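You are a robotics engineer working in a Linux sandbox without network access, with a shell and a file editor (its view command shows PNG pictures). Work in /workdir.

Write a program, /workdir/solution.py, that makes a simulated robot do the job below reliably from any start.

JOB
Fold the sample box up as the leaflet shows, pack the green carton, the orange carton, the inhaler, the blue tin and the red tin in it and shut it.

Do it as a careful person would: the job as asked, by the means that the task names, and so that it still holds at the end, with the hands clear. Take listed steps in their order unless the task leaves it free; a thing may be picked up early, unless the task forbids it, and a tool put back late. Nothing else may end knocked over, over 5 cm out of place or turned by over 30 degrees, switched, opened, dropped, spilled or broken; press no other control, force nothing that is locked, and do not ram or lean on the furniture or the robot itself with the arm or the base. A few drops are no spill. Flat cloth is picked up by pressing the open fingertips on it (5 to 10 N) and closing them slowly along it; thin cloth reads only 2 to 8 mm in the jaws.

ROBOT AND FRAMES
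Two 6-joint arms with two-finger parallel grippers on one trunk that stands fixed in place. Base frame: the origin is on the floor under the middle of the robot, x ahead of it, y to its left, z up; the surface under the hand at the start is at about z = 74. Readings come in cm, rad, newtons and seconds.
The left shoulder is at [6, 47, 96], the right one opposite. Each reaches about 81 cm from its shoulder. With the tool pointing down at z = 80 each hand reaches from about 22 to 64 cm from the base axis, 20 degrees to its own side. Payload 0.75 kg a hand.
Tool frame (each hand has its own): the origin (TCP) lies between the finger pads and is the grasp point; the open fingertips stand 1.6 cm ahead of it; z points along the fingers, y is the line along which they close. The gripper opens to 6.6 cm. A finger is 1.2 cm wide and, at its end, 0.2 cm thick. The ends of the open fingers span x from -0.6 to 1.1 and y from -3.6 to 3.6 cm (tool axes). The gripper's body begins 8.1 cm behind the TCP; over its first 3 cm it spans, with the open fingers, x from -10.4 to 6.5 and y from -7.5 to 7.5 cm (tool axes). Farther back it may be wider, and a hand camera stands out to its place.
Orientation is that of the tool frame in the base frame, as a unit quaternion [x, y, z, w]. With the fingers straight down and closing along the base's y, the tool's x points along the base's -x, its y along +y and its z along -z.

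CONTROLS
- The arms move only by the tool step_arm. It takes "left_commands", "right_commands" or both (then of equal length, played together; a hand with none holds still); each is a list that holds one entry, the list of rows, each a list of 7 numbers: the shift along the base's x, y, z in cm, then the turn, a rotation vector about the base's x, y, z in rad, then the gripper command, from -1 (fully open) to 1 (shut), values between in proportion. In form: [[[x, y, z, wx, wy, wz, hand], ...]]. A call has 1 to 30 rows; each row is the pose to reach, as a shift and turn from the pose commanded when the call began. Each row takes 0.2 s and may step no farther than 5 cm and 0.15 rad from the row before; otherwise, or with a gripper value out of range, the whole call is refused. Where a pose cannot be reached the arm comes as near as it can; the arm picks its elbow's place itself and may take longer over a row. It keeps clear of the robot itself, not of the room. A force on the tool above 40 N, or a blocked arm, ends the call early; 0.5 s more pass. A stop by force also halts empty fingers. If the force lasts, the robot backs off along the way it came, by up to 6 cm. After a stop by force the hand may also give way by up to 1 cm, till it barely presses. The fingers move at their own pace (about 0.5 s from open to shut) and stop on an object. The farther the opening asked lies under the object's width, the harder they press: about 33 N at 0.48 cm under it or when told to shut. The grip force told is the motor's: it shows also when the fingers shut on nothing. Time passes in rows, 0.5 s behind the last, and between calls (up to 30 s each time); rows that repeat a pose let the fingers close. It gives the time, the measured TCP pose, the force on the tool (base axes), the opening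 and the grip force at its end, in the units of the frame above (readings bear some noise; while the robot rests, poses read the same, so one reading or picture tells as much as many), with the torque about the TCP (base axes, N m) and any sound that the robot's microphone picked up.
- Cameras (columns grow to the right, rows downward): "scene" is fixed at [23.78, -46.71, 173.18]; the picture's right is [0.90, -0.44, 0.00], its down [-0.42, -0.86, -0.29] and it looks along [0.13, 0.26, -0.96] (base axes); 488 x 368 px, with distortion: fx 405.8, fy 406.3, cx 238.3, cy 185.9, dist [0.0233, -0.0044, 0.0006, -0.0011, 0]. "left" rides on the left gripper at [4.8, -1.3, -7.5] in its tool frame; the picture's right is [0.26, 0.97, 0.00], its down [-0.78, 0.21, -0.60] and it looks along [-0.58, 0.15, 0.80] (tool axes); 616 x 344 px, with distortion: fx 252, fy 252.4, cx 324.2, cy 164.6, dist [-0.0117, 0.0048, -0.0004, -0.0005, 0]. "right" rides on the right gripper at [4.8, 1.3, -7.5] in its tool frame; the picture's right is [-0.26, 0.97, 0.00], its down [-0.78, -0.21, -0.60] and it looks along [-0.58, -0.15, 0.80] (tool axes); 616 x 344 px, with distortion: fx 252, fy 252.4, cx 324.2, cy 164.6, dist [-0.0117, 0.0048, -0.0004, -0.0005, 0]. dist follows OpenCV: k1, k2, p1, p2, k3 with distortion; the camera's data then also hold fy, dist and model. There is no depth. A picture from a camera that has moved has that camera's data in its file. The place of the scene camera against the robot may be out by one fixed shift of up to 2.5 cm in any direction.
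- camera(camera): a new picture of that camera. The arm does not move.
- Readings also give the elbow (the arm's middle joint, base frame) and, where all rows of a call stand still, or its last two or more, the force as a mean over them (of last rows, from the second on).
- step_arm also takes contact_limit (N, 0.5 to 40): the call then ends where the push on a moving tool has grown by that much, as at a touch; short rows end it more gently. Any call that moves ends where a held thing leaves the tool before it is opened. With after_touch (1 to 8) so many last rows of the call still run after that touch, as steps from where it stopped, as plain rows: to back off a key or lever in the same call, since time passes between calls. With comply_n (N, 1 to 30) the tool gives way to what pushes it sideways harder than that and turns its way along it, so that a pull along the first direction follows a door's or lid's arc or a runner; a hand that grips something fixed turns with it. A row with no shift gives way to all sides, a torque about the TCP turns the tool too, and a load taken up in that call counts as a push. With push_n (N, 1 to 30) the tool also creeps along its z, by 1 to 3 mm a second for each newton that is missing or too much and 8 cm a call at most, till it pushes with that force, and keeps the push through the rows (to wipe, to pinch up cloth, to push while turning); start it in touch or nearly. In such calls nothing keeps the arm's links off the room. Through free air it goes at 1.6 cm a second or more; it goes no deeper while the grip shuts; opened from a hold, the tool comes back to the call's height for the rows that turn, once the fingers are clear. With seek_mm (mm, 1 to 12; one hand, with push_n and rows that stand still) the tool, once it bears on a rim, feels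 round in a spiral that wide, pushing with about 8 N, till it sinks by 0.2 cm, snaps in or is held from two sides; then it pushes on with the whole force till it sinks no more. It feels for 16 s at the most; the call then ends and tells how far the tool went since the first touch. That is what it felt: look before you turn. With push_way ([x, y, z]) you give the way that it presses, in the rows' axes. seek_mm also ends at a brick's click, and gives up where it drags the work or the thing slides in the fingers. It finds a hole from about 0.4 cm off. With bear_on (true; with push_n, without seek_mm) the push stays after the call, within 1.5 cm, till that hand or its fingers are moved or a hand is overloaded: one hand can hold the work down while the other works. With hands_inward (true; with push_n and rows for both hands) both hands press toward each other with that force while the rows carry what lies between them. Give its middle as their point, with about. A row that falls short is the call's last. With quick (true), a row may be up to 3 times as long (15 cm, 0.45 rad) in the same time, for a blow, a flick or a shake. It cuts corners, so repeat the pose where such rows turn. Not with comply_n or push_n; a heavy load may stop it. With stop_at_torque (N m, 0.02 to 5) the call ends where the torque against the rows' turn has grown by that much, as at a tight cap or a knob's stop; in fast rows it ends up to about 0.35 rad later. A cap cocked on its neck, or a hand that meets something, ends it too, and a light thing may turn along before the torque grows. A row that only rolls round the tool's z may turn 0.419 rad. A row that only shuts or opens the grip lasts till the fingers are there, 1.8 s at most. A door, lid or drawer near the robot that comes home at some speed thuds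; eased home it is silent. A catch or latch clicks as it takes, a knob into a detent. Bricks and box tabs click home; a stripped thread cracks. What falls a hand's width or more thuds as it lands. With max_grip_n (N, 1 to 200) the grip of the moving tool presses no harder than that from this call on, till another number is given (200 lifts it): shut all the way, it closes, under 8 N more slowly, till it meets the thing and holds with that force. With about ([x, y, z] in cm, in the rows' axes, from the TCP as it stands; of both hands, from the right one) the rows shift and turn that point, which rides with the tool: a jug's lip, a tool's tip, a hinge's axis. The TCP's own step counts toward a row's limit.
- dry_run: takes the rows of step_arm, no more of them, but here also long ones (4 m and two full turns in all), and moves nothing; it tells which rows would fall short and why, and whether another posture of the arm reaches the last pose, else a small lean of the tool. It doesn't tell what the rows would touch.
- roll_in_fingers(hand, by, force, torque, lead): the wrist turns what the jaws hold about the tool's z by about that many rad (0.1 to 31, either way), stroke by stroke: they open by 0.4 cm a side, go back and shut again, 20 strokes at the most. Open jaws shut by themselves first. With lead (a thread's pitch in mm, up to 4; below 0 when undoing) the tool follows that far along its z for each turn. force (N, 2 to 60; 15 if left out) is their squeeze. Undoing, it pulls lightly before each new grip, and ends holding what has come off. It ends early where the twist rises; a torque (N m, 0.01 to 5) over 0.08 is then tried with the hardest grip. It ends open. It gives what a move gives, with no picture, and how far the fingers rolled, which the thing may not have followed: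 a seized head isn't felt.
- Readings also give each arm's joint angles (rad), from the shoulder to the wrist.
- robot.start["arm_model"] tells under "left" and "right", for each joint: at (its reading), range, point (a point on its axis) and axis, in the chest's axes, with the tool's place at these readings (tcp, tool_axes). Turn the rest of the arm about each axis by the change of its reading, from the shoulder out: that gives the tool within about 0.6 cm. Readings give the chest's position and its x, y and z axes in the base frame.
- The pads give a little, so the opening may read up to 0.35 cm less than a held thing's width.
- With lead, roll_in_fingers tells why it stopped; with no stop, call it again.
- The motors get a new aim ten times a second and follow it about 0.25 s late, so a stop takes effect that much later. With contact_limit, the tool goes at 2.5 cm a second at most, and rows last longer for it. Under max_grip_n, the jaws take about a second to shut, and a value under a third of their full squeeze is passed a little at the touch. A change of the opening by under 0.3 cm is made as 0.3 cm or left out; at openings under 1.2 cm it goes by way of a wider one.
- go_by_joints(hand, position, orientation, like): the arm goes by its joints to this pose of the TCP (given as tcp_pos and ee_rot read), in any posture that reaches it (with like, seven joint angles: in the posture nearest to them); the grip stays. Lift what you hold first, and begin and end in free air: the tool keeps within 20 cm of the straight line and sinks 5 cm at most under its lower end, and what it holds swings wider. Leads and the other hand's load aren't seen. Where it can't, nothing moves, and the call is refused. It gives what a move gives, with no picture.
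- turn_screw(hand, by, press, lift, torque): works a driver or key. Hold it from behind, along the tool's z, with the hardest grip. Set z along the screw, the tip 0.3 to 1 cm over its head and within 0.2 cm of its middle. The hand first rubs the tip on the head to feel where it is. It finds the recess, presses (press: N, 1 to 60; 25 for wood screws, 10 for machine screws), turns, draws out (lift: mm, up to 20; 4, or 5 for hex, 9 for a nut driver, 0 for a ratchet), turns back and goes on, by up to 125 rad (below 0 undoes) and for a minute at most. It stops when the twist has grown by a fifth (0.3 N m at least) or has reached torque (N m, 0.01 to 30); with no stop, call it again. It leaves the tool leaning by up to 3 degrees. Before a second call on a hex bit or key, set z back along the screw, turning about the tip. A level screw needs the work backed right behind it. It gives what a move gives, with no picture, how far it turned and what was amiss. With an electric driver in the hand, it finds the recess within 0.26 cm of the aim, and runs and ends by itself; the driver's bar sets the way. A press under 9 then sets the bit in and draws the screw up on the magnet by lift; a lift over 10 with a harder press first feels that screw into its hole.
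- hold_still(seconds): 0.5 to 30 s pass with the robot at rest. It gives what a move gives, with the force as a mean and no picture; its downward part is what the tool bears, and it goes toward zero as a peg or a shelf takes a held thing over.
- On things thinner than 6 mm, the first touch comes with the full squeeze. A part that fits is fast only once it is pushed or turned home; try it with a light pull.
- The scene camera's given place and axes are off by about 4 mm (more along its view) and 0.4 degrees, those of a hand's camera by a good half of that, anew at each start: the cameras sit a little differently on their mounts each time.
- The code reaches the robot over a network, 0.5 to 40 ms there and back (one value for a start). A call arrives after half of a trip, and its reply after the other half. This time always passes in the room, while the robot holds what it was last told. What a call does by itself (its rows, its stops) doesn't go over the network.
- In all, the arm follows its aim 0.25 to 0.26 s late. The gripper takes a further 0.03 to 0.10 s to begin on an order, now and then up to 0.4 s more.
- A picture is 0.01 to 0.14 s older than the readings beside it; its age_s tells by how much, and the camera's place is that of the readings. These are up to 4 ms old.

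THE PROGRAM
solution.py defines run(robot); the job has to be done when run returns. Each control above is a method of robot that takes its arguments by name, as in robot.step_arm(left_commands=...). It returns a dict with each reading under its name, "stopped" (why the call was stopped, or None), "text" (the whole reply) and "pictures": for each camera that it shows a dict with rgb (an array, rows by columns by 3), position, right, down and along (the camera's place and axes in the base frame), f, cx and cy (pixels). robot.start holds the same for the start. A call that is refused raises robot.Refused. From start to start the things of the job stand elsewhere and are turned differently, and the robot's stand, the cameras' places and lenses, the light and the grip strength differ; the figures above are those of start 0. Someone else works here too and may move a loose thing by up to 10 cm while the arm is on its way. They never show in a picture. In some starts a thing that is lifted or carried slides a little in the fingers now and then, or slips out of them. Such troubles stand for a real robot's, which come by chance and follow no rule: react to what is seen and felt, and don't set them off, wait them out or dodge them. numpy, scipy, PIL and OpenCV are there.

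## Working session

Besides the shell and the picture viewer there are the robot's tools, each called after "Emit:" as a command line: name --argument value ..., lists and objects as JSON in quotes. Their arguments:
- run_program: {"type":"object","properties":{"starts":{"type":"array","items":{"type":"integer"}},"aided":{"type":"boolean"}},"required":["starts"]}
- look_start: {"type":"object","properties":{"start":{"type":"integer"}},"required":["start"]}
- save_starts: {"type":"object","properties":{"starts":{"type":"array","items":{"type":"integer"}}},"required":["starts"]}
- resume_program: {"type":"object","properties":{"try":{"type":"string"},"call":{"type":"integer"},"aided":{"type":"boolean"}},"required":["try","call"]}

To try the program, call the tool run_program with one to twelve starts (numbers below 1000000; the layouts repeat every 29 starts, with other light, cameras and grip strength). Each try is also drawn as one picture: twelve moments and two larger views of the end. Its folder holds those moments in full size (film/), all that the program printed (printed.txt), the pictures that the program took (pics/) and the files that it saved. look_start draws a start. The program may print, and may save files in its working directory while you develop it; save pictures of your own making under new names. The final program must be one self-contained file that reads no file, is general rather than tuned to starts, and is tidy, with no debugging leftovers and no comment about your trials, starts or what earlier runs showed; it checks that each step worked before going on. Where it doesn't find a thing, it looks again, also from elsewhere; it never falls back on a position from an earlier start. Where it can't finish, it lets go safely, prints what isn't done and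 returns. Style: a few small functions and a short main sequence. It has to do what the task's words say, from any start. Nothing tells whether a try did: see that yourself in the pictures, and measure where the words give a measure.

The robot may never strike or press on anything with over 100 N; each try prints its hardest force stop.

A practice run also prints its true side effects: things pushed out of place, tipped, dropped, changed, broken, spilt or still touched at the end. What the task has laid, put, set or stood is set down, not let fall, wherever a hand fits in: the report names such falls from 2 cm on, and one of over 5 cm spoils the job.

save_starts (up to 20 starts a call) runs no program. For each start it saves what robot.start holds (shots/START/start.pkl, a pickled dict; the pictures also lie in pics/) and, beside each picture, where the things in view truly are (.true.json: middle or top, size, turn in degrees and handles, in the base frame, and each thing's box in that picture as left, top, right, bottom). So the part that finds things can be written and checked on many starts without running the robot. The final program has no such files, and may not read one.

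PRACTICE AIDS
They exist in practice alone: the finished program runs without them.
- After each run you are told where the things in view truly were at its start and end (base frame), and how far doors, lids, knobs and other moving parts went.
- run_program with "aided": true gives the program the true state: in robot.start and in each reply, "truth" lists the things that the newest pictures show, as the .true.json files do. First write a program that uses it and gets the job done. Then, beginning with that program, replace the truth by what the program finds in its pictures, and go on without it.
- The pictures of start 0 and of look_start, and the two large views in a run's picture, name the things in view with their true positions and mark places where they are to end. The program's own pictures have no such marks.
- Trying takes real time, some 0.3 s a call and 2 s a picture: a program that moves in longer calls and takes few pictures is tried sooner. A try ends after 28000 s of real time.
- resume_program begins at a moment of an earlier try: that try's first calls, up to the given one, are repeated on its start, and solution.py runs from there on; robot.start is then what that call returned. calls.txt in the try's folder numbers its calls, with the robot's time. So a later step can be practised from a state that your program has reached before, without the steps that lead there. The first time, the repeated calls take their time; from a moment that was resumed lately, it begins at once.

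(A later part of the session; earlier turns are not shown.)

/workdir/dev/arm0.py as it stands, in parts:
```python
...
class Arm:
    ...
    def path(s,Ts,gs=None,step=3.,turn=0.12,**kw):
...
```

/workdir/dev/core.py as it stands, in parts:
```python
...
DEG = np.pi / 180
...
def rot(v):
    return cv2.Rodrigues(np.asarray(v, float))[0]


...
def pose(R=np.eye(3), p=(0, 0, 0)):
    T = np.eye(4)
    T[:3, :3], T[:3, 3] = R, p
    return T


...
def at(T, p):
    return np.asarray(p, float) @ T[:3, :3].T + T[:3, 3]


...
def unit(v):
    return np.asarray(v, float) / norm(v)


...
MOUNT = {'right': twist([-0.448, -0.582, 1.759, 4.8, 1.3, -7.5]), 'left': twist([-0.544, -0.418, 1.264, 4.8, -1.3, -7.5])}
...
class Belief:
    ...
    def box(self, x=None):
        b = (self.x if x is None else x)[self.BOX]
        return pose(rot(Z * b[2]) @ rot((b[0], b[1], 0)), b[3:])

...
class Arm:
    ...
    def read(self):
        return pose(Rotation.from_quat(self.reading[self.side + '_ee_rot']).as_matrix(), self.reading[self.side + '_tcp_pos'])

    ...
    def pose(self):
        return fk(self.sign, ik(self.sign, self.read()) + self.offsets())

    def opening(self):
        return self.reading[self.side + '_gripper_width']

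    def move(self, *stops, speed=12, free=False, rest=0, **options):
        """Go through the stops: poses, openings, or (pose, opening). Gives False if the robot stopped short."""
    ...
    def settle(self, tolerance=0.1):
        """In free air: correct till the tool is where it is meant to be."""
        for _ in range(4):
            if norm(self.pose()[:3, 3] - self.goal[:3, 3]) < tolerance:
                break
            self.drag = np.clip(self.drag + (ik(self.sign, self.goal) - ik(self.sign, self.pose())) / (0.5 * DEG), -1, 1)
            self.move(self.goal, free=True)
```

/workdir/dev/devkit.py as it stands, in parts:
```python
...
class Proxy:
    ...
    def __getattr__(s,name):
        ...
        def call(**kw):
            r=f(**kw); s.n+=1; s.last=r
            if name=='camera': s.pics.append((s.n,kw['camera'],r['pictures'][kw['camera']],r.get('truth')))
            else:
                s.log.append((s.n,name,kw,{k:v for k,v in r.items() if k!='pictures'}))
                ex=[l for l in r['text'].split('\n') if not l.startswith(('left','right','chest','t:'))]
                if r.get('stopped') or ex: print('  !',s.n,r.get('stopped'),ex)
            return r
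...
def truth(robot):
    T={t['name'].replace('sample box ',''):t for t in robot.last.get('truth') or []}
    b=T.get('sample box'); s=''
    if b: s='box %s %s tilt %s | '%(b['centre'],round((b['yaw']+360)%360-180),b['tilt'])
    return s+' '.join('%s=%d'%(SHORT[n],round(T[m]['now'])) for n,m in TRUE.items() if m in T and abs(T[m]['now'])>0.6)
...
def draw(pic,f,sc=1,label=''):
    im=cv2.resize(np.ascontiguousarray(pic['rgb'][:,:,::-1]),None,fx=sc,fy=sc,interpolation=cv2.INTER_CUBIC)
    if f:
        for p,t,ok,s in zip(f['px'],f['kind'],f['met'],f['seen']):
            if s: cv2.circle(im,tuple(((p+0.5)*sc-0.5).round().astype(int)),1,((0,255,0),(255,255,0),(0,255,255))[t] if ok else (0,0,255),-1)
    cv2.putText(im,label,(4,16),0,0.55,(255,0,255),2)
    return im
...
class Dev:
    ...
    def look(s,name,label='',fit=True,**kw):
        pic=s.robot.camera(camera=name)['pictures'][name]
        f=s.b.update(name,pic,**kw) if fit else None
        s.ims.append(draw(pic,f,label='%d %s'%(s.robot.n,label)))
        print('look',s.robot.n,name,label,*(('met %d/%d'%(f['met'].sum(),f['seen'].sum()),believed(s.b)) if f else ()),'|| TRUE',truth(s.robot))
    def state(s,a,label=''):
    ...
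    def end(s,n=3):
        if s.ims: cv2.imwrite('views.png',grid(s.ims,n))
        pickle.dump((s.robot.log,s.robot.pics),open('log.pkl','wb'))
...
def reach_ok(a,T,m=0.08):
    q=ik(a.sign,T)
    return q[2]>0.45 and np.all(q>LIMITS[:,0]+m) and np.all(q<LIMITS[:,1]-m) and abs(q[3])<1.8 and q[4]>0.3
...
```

View /workdir/m.png

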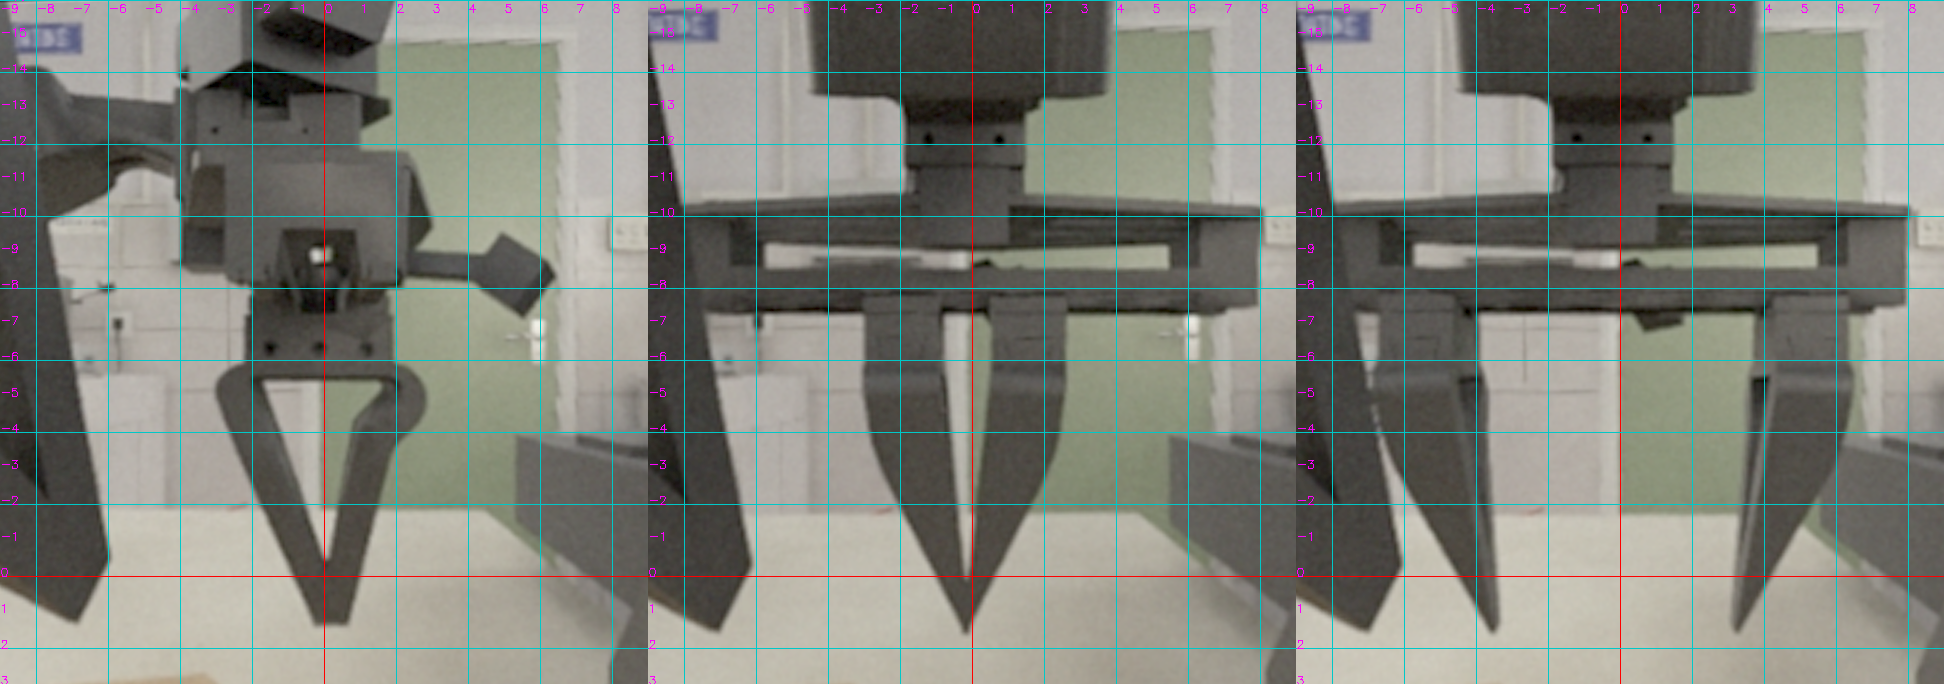

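```bash
cd /workdir; cat >> dev/devkit.py <<'E'
TIP=np.array([0.2,0,1.6])
def tool(z,y,tip,offset=0):
    """The tool pose whose fingers point along z and close along y, with the point `offset` along y from the tips' middle at tip."""
    z=unit(z); y=unit(np.asarray(y,float)-z*(z@y)); R=np.array([np.cross(y,z),y,z]).T
    return pose(R,np.asarray(tip,float)-R@(TIP+Y*offset))
def tips(d,a):
    T=inv(d.b.box())@a.pose(); w=a.opening()/2
    return at(T,TIP-Y*w),at(T,TIP+Y*w)
def watch(d,a,eye,target):
    look=unit(np.array(target,float)-eye); right=unit(np.cross(look,Z)); C=pose(np.array([right,np.cross(look,right),look]).T,eye)
    best=None
    for spin in np.arange(0,360,10)*DEG:
        T=C@pose(rot(Z*spin))@inv(MOUNT[a.side])
        if reach_ok(a,T) and (best is None or T[2,2]<best[2,2]): best=T
    return best
def st(d,a,label=''):
    Bi=inv(d.b.box()); T=a.pose()
    print(d.robot.n,label,a.side[0],'tips',*tips(d,a),'w',a.opening(),'gf',a.reading[a.side+'_grip_force'],'F',(Bi[:3,:3]@a.reading[a.side+'_wrist_force']).round(),'|',truth(d.robot))
E
cat > solution.py <<'E'
import sys; sys.path.insert(0,'/workdir/dev')
from devkit import *
def run(robot):
    d=Dev(robot,'010_start10/cal.pkl'); R,L=d.R,d.L; B=d.b.box()
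    L.move(watch(d,L,at(B,(-10,20,12)),at(B,(-10,0,3))),free=True)
    d.look('left',fit=False)
    # tool +y points outward (-u); the -y finger is the inner one
    def S(phi,w,z=0.3,u=-7.75):
        y=np.array([-np.cos(phi*DEG),0,np.sin(phi*DEG)])
        return B@tool((y[2]*-1,0,y[0]),y,(u,0,z),-w/2),w
    R.move(S(-2,6.6,6),free=True); R.move(S(-2,6.6,1),free=True); R.settle(); st(d,R)
    R.move(S(-2,6.6,-0.3),speed=4); st(d,R,'down'); d.look('left',fit=False)
    for phi,w in ((-2,6.0),(2,5.9),(6,5.6),(12,5.5),(20,5.2),(25,4.8),(25,4),(20,3),(10,2),(0,1),(0,0),(0,3)):
        R.move(S(phi,w,-0.3),speed=4); st(d,R,str((phi,w))); d.look('left',fit=False)
    R.move(S(0,3,8)); st(d,R); d.look('left',fit=False)
    d.end()
E
```

```text
(no output)
```

Emit:
resume_program --try "010_start10" --call 32 --aided true

```text
start 10: the program ran to its end; ended at 74 s after 32 calls; force stops 1, the hardest at 40 N; side effects: none; picture: runs/011_start10/film.png
truly, at the start (base frame, cm): sample box middle [36.2, -8.1, 74.1], turned -165.0 degrees; green carton middle [54.3, 15.2, 75.8], turned -129.0 degrees; sample box inside top [36.3, -8.2, 74.3], turned -165.0 degrees; orange carton middle [49.2, 19.4, 75.8], turned -129.0 degrees; inhaler middle [43.7, 23.4, 75.8], turned -129.0 degrees; blue tin middle [41.1, 30.9, 75.8], turned -129.0 degrees; red tin middle [36.4, 25.2, 75.8], turned -129.0 degrees; sample box right front ear middle [22.5, -1.6, 74.1], turned to -0.0 degrees (shut 90.0, open 0.0); sample box front wall middle [33.8, 1.3, 74.1], turned to -0.0 degrees (shut 90.0, open 0.0); sample box wall top middle [33.1, 4.0, 74.1], turned to -0.0 degrees (shut 90.0, open 0.0); sample box right side middle [25.0, -11.0, 74.1],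 turned to 0.0 degrees (shut 90.0, open 0.0); sample box inner wall middle [32.4, 6.6, 74.1], turned to 0.0 degrees (shut 90.0, open 0.0); sample box left front ear middle [45.0, 4.3, 74.1], turned to -0.0 degrees (shut 90.0, open 0.0); sample board middle [46.0, 22.1, 74.4], turned -129.0 degrees; sample box right back ear middle [27.4, -20.3, 74.1], turned to 0.0 degrees (shut 90.0, open 0.0); sample box back wall middle [38.7, -17.4, 74.1], turned to -0.0 degrees (shut 90.0, open 0.0)
truly, at the end (base frame, cm): sample box middle [36.2, -8.0, 74.1], turned -165.0 degrees; green carton middle [54.3, 15.2, 75.8], turned -129.0 degrees; sample box inside top [36.2, -8.2, 74.3], turned -165.0 degrees; orange carton middle [49.2, 19.4, 75.8], turned -129.0 degrees; inhaler middle [43.7, 23.4, 75.8], turned -129.0 degrees; blue tin middle [41.1, 30.9, 75.8], turned -129.0 degrees; red tin middle [36.4, 25.2, 75.8], turned -129.0 degrees; sample box right front ear middle [22.5, -1.5, 74.2], turned to 0.0 degrees (shut 90.0, open 0.0); sample box right side middle [25.0, -10.9, 74.2], turned to 0.1 degrees (shut 90.0, open 0.0); sample box wall top middle [33.1, 4.0, 74.2], turned to 0.0 degrees (shut 90.0, open 0.0); sample box right back ear middle [27.4, -20.2, 74.2], turned to 0.0 degrees (shut 90.0, open 0.0); sample box inner wall middle [32.4, 6.7, 74.2], turned to 0.0 degrees (shut 90.0, open 0.0); sample box front wall middle [33.8, 1.3, 74.2], turned to 0.0 degrees (shut 90.0, open 0.0); sample box back wall middle [38.6, -17.3, 74.1], turned to 0.0 degrees (shut 90.0, open 0.0); sample box right lid wing middle [30.8, -29.1, 74.1], turned to 0.0 degrees (shut 90.0, open 0.0); sample box lid middle [40.9, -26.1, 74.1], turned to -0.0 degrees (shut 90.0, open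 0.0)
truly, parts that move: sample box right front ear turns from 90 (shut) to 0 (open) degrees: -0 at the start, -0 to -0 on the way, 0 at the end; sample box front wall turns from 90 (shut) to 0 (open) degrees: -0 at the start, -0 to -0 on the way, 0 at the end; sample box wall top turns from 90 (shut) to 0 (open) degrees: -0 at the start, -0 to -0 on the way, 0 at the end; sample box right side turns from 90 (shut) to 0 (open) degrees: 0 at the start, 0 to 0.1 on the way, 0.1 at the end; sample box inner wall turns from 90 (shut) to 0 (open) degrees: 0 at the start, 0 to 0 on the way, 0 at the end; sample box left front ear turns from 90 (shut) to 0 (open) degrees: -0 at the start, -0 to -0 on the way, -0 at the end; sample box right back ear turns from 90 (shut) to 0 (open) degrees: 0 at the start, 0 to 0 on the way, 0 at the end; sample box back wall turns from 90 (shut) to 0 (open) degrees: -0 at the start, -0 to -0 on the way, 0 at the end
0 F [-6. -6.  2.] | box [36.2, -8.1, 74.1] 15 tilt 0 | 
look 44 left  || TRUE box [36.2, -8.1, 74.1] 15 tilt 0 | 
  ! 45 None ['stops so far: 1, the hardest at 40 N']
45 (12, 5.5) r tips [-7.27 -0.88  0.75] [-12.73  -0.75   1.97] w 5.6 gf 0.0 F [-7. -6.  3.] | box [36.2, -8.1, 74.1] 15 tilt 0 | 
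look 46 left  || TRUE box [36.2, -8.1, 74.1] 15 tilt 0 | 
  ! 47 None ['stops so far: 1, the hardest at 40 N']
47 (20, 5.2) r tips [-7.29 -0.9   0.68] [-12.25  -0.75   2.55] w 5.31 gf 0.0 F [-8. -5.  2.] | box [36.2, -8.1, 74.1] 15 tilt 0 | 
look 48 left  || TRUE box [36.2, -8.1, 74.1] 15 tilt 0 | 
  ! 49 None ['stops so far: 1, the hardest at 40 N']
49 (25, 4.8) r tips [-7.4  -0.83  0.77] [-11.63  -0.7    2.82] w 4.7 gf 0.1 F [-7. -5.  3.] | box [36.2, -8.1, 74.1] 15 tilt 0 | 
look 50 left  || TRUE box [36.2, -8.1, 74.1] 15 tilt 0 | 
  ! 51 None ['stops so far: 1, the hardest at 40 N']
51 (25, 4) r tips [-7.46 -0.84  0.85] [-11.05  -0.73   2.6 ] w 4.0 gf 0.0 F [-8. -5.  2.] | box [36.2, -8.1, 74.1] 15 tilt 0 | 
look 52 left  || TRUE box [36.2, -8.1, 74.1] 15 tilt 0 | 
  ! 53 None ['stops so far: 1, the hardest at 40 N']
53 (20, 3) r tips [-7.73 -0.61  0.48] [-10.55  -0.54   1.52] w 3.0 gf 0.0 F [ 9.  7. -5.] | box [36.2, -8.0, 74.1] 15 tilt 0 | 
look 54 left  || TRUE box [36.2, -8.0, 74.1] 15 tilt 0 | 
  ! 55 None ['stops so far: 1, the hardest at 40 N']
55 (10, 2) r tips [-7.77 -0.56  0.52] [-9.7  -0.54  0.87] w 1.97 gf 0.0 F [ 8.  7. -5.] | box [36.2, -8.0, 74.1] 15 tilt 0 | 
look 56 left  || TRUE box [36.2, -8.0, 74.1] 15 tilt 0 | 
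  ! 57 None ['stops so far: 1, the hardest at 40 N']
57 (0, 1) r tips [-7.71 -0.63  0.54] [-8.65 -0.62  0.55] w 0.94 gf 0.1 F [ 7.  7. -4.] | box [36.2, -8.0, 74.1] 15 tilt 0 | 
look 58 left  || TRUE box [36.2, -8.0, 74.1] 15 tilt 0 | 
  ! 59 None ['stops so far: 1, the hardest at 40 N']
59 (0, 0) r tips [-7.33 -1.04  0.83] [-7.33 -1.04  0.83] w 0.0 gf 22.7 F [-7. -6.  2.] | box [36.2, -8.0, 74.1] 15 tilt 0 | 
look 60 left  || TRUE box [36.2, -8.0, 74.1] 15 tilt 0 | 
  ! 61 None ['stops so far: 1, the hardest at 40 N']
61 (0, 3) r tips [-7.68 -0.67  0.46] [-10.65  -0.63   0.48] w 2.97 gf 0.0 F [ 7.  7. -5.] | box [36.2, -8.0, 74.1] 15 tilt 0 | 
look 62 left  || TRUE box [36.2, -8.0, 74.1] 15 tilt 0 | 
  ! 63 None ['stops so far: 1, the hardest at 40 N']
63  r tips [-8.26 -1.79  6.47] [-11.23  -1.74   6.62] w 2.97 gf 0.0 F [  3.   1. -24.] | box [36.2, -8.0, 74.1] 15 tilt 0 | 
look 64 left  || TRUE box [36.2, -8.0, 74.1] 15 tilt 0 |
```

```bash
cd /workdir; head -20 runs/011_start10/printed.txt; cat runs/011_start10/calls.txt | sed -n 28,45p | cut -c1-300
```

```text
look 34 left  || TRUE box [36.2, -8.1, 74.1] 15 tilt 0 | 
  ! 36 stopped in row 2 (right hand): the force on the tool passed its limit at 40 N (the readings are from after the stop) (hand on the other arm); the commanded pose is now the measured one ['stops so far: 1, the hardest at 40 N', 'stopped in row 2 (right hand): the force on the tool passed its limit at 40 N (the readings are from after the stop) (hand on the other arm); the commanded pose is now the measured one']
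36  r tips [-4.71 -3.16  5.64] [-11.26  -2.45   5.37] w 6.59 gf 0.1 F [ 1.  1. -1.] | box [36.2, -8.1, 74.1] 15 tilt 0 | 
  ! 37 None ['stops so far: 1, the hardest at 40 N']
37 down r tips [-7.41 -0.73  0.7 ] [-13.99  -0.62   0.43] w 6.59 gf 0.1 F [1. 1. 4.] | box [36.2, -8.1, 74.1] 15 tilt 0 | 
look 38 left  || TRUE box [36.2, -8.1, 74.1] 15 tilt 0 | 
  ! 39 None ['stops so far: 1, the hardest at 40 N']
39 (-2, 6.0) r tips [-7.32 -0.81  0.79] [-13.33  -0.73   0.56] w 6.01 gf 0.0 F [-6. -6.  1.] | box [36.2, -8.1, 74.1] 15 tilt 0 | 
look 40 left  || TRUE box [36.2, -8.1, 74.1] 15 tilt 0 | 
  ! 41 None ['stops so far: 1, the hardest at 40 N']
41 (2, 5.9) r tips [-7.28 -1.04  0.69] [-13.28  -0.89   0.99] w 6.01 gf 0.1 F [-4. -3.  1.] | box [36.2, -8.1, 74.1] 15 tilt 0 | 
look 42 left  || TRUE box [36.2, -8.1, 74.1] 15 tilt 0 | 
  ! 43 None ['stops so far: 1, the hardest at 40 N']
43 (6, 5.6) r tips [-7.34 -0.96  0.75] [-12.9   -0.82   1.4 ] w 5.6 gf 0.0 F [-6. -6.  2.] | box [36.2, -8.1, 74.1] 15 tilt 0 | 
look 44 left  || TRUE box [36.2, -8.1, 74.1] 15 tilt 0 | 
  ! 45 None ['stops so far: 1, the hardest at 40 N']
45 (12, 5.5) r tips [-7.27 -0.88  0.75] [-12.73  -0.75   1.97] w 5.6 gf 0.0 F [-7. -6.  3.] | box [36.2, -8.1, 74.1] 15 tilt 0 | 
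look 46 left  || TRUE box [36.2, -8.1, 74.1] 15 tilt 0 | 
  ! 47 None ['stops so far: 1, the hardest at 40 N']
47 (20, 5.2) r tips [-7.29 -0.9   0.68] [-12.25  -0.75   2.55] w 5.31 gf 0.0 F [-8. -5.  2.] | box [36.2, -8.1, 74.1] 15 tilt 0 | 
28 41.8 s camera
29 44.0 s step_arm
30 44.0 s camera
31 47.5 s step_arm
32 47.5 s camera
33 51.4 s step_arm
34 51.4 s camera
35 55.7 s step_arm
36 56.6 s step_arm
37 59.0 s step_arm
38 59.0 s camera
39 59.7 s step_arm
40 59.7 s camera
41 60.7 s step_arm
42 60.7 s camera
43 61.9 s step_arm
44 62.0 s camera
45 63.0 s step_arm
```

View /workdir/runs/011_start10/views.png

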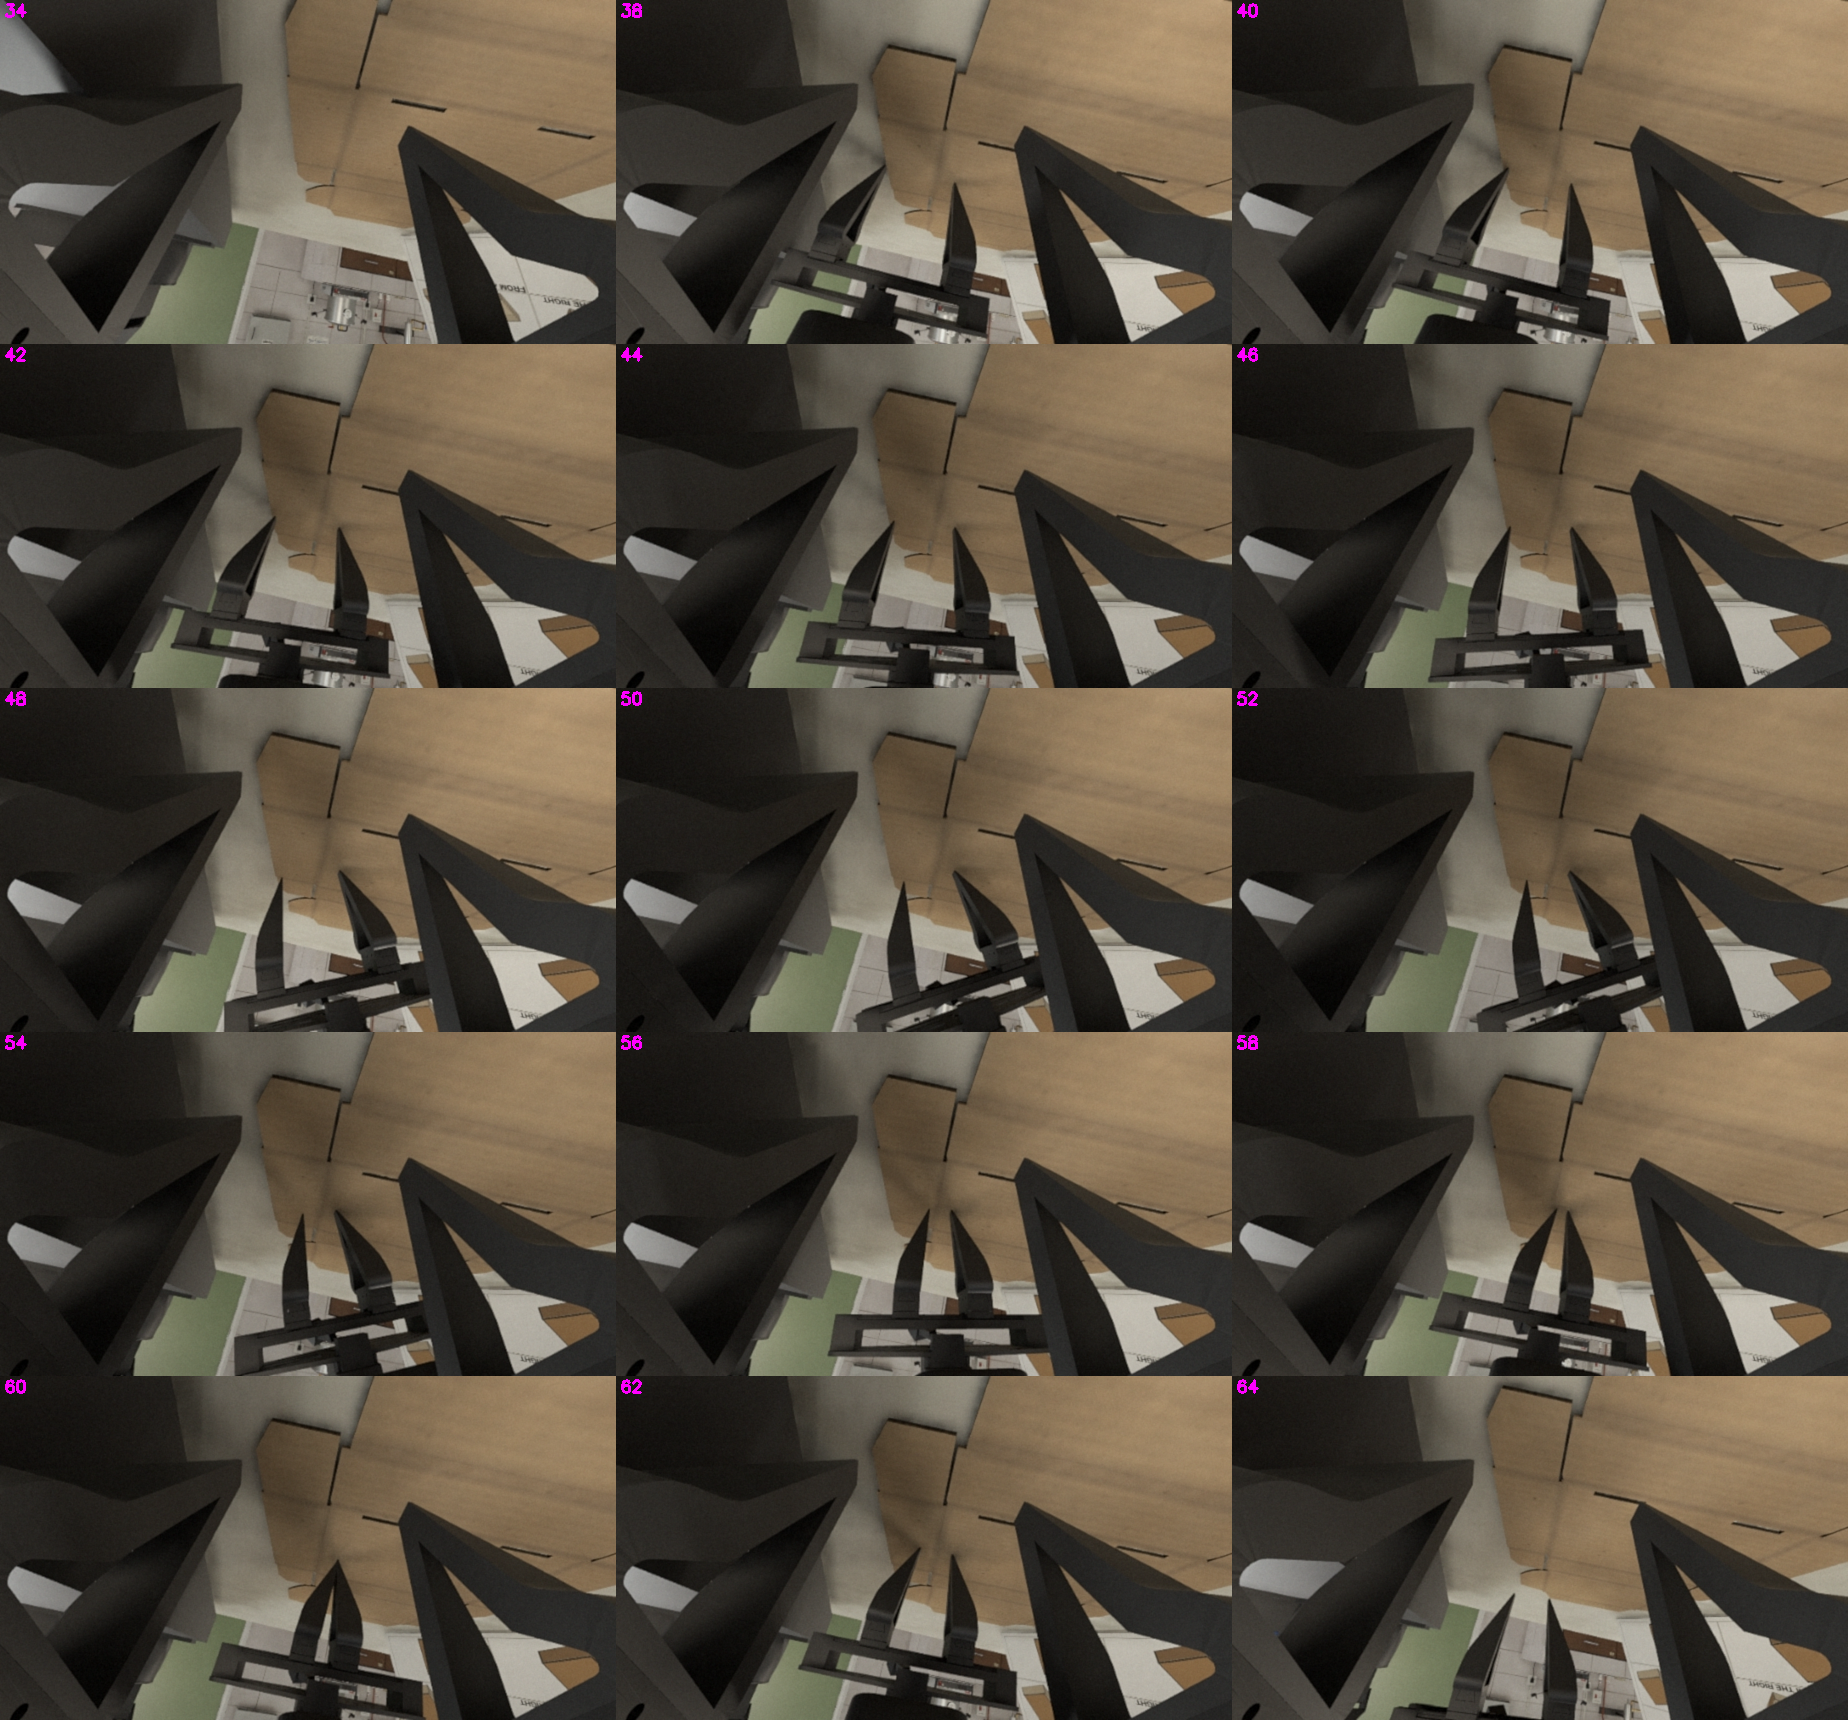

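```bash
cd /workdir; python - <<'E'
import re
s=open('dev/devkit.py').read()
s=s.replace("if not l.startswith(('left','right','chest','t:'))]","if not l.startswith(('left','right','chest','t:','stop'))]")
s=s.replace("""        s.ims.append(draw(pic,f,label='%d %s'%(s.robot.n,label)))
        print('look'""","""        s.ims.append(draw(pic,f,label='%d %s'%(s.robot.n,label)))
        if fit: print('look'""")
open('dev/devkit.py','w').write(s)
E
cat > solution.py <<'E'
import sys; sys.path.insert(0,'/workdir/dev')
from devkit import *
def run(robot):
    d=Dev(robot,'010_start10/cal.pkl'); R,L=d.R,d.L; B=d.b.box()
    L.move(watch(d,L,at(B,(-10,28,12)),at(B,(-10,0,3))),free=True)
    d.look('left',fit=False)
    # tool +y points outward (-u); the -y finger is the inner one
    def S(phi,w,z=0.3,u=-7.75):
        y=np.array([-np.cos(phi*DEG),0,np.sin(phi*DEG)])
        return B@tool((y[2]*-1,0,y[0]),y,(u,0,z),-w/2),w
    R.move(S(-2,6.6,6),free=True); R.move(S(-2,6.6,1),free=True); R.settle(); st(d,R)
    R.move(S(-2,6.6,-0.3),speed=4); st(d,R,'down'); d.look('left',fit=False)
    for phi,w in ((-2,6.0),(2,5.9),(6,5.6),(12,5.5),(20,5.2),(25,4.8),(25,4),(20,3),(10,2),(0,1),(0,0),(0,3)):
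        R.move(S(phi,w,-0.3),speed=4); st(d,R,str((phi,w)))
        if phi in (6,25,10): d.look('left',fit=False)
    R.move(S(0,3,8)); st(d,R)
    d.end()
E
```

```text
(no output)
```

Emit:
resume_program --try "010_start10" --call 32 --aided true

```text
start 10: the program ran to its end; ended at 74 s after 27 calls; force stops 0; side effects: none; picture: runs/012_start10/film.png
truly, at the start (base frame, cm): sample box middle [36.2, -8.1, 74.1], turned -165.0 degrees; green carton middle [54.3, 15.2, 75.8], turned -129.0 degrees; sample box inside top [36.3, -8.2, 74.3], turned -165.0 degrees; orange carton middle [49.2, 19.4, 75.8], turned -129.0 degrees; inhaler middle [43.7, 23.4, 75.8], turned -129.0 degrees; blue tin middle [41.1, 30.9, 75.8], turned -129.0 degrees; red tin middle [36.4, 25.2, 75.8], turned -129.0 degrees; sample box right front ear middle [22.5, -1.6, 74.1], turned to -0.0 degrees (shut 90.0, open 0.0); sample box front wall middle [33.8, 1.3, 74.1], turned to -0.0 degrees (shut 90.0, open 0.0); sample box wall top middle [33.1, 4.0, 74.1], turned to -0.0 degrees (shut 90.0, open 0.0); sample box right side middle [25.0, -11.0, 74.1], turned to 0.0 degrees (shut 90.0, open 0.0); sample box inner wall middle [32.4, 6.6, 74.1], turned to 0.0 degrees (shut 90.0, open 0.0); sample box left front ear middle [45.0, 4.3, 74.1], turned to -0.0 degrees (shut 90.0, open 0.0); sample board middle [46.0, 22.1, 74.4], turned -129.0 degrees; sample box right back ear middle [27.4, -20.3, 74.1], turned to 0.0 degrees (shut 90.0, open 0.0); sample box back wall middle [38.7, -17.4, 74.1], turned to -0.0 degrees (shut 90.0, open 0.0)
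truly, at the end (base frame, cm): sample box middle [36.2, -8.1, 74.1], turned -165.0 degrees; green carton middle [54.3, 15.2, 75.8], turned -129.0 degrees; sample box inside top [36.3, -8.2, 74.3], turned -165.0 degrees; orange carton middle [49.2, 19.4, 75.8], turned -129.0 degrees; inhaler middle [43.7, 23.4, 75.8], turned -129.0 degrees; blue tin middle [41.1, 30.9, 75.8], turned -129.0 degrees; red tin middle [36.4, 25.2, 75.8], turned -129.0 degrees; sample box right side middle [25.0, -11.0, 74.1], turned to 0.0 degrees (shut 90.0, open 0.0); sample box right front ear middle [22.5, -1.6, 74.1], turned to -0.0 degrees (shut 90.0, open 0.0); sample box inner wall middle [32.4, 6.6, 74.1], turned to 0.0 degrees (shut 90.0, open 0.0); sample box right back ear middle [27.4, -20.3, 74.1], turned to 0.0 degrees (shut 90.0, open 0.0); sample box wall top middle [33.1, 4.0, 74.1], turned to -0.0 degrees (shut 90.0, open 0.0); sample box front wall middle [33.8, 1.3, 74.1], turned to -0.0 degrees (shut 90.0, open 0.0); sample box back wall middle [38.7, -17.4, 74.1], turned to -0.0 degrees (shut 90.0, open 0.0); sample box right lid wing middle [30.8, -29.1, 74.1], turned to 0.0 degrees (shut 90.0, open 0.0); sample box left side middle [47.5, -5.1, 74.1], turned to 0.0 degrees (shut 90.0, open 0.0)
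truly, parts that move: sample box right front ear turns from 90 (shut) to 0 (open) degrees: -0 at the start, -0 to -0 on the way, -0 at the end; sample box front wall turns from 90 (shut) to 0 (open) degrees: -0 at the start, -0 to -0 on the way, -0 at the end; sample box wall top turns from 90 (shut) to 0 (open) degrees: -0 at the start, -0 to -0 on the way, -0 at the end; sample box right side turns from 90 (shut) to 0 (open) degrees: 0 at the start, 0 to 0 on the way, 0 at the end; sample box inner wall turns from 90 (shut) to 0 (open) degrees: 0 at the start, 0 to 0 on the way, 0 at the end; sample box left front ear turns from 90 (shut) to 0 (open) degrees: -0 at the start, -0 to -0 on the way, -0 at the end; sample box right back ear turns from 90 (shut) to 0 (open) degrees: 0 at the start, 0 to 0 on the way, 0 at the end; sample box back wall turns from 90 (shut) to 0 (open) degrees: -0 at the start, -0 to -0 on the way, -0 at the end
40  r tips [-7.58  0.16  1.05] [-14.16   0.15   0.8 ] w 6.59 gf 0.0 F [2. 2. 2.] | box [36.2, -8.1, 74.1] 15 tilt 0 | 
41 down r tips [-7.58  0.14  1.04] [-14.17   0.13   0.79] w 6.59 gf 0.0 F [2. 3. 1.] | box [36.2, -8.1, 74.1] 15 tilt 0 | 
43 (-2, 6.0) r tips [-7.07 -0.21  1.27] [-13.07  -0.15   1.01] w 6.01 gf 0.1 F [-5. -6.  2.] | box [36.2, -8.1, 74.1] 15 tilt 0 | 
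44 (2, 5.9) r tips [-7.1  -0.51  1.24] [-13.1   -0.38   1.46] w 6.01 gf 0.1 F [-5. -6.  2.] | box [36.2, -8.1, 74.1] 15 tilt 0 | 
45 (6, 5.6) r tips [-7.09 -0.51  1.16] [-12.66  -0.35   1.74] w 5.6 gf 0.0 F [-6. -6.  2.] | box [36.2, -8.1, 74.1] 15 tilt 0 | 
47 (12, 5.5) r tips [-7.13 -0.51  1.12] [-12.61  -0.34   2.29] w 5.6 gf 0.1 F [-7. -7.  2.] | box [36.2, -8.1, 74.1] 15 tilt 0 | 
48 (20, 5.2) r tips [-7.2  -0.6   0.99] [-12.19  -0.39   2.8 ] w 5.31 gf 0.1 F [-8. -6.  2.] | box [36.2, -8.1, 74.1] 15 tilt 0 | 
49 (25, 4.8) r tips [-7.33 -0.58  1.02] [-11.59  -0.39   3.  ] w 4.7 gf 0.0 F [-8. -7.  3.] | box [36.2, -8.1, 74.1] 15 tilt 0 | 
51 (25, 4) r tips [-7.4  -0.59  1.05] [-11.01  -0.42   2.76] w 4.0 gf 0.1 F [-7. -6.  2.] | box [36.2, -8.1, 74.1] 15 tilt 0 | 
53 (20, 3) r tips [-7.65 -0.28  0.7 ] [-10.47  -0.19   1.71] w 3.0 gf 0.0 F [10.  8. -4.] | box [36.2, -8.1, 74.1] 15 tilt 0 | 
54 (10, 2) r tips [-7.54 -0.28  0.86] [-9.48 -0.24  1.2 ] w 1.97 gf 0.1 F [ 9.  7. -5.] | box [36.2, -8.1, 74.1] 15 tilt 0 | 
56 (0, 1) r tips [-7.57 -0.08  1.  ] [-8.52 -0.07  1.  ] w 0.95 gf 0.1 F [ 8.  6. -4.] | box [36.2, -8.1, 74.1] 15 tilt 0 | 
57 (0, 0) r tips [-6.99 -0.45  1.24] [-6.99 -0.45  1.24] w 0.0 gf 22.4 F [-7. -7.  2.] | box [36.2, -8.1, 74.1] 15 tilt 0 | 
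58 (0, 3) r tips [-7.54  0.05  0.96] [-10.51   0.07   0.95] w 2.97 gf 0.1 F [ 7.  8. -5.] | box [36.2, -8.1, 74.1] 15 tilt 0 | 
59  r tips [-7.23  0.07  9.47] [-10.2    0.09   9.46] w 2.97 gf 0.2 F [-1. -1. -5.] | box [36.2, -8.1, 74.1] 15 tilt 0 |
```

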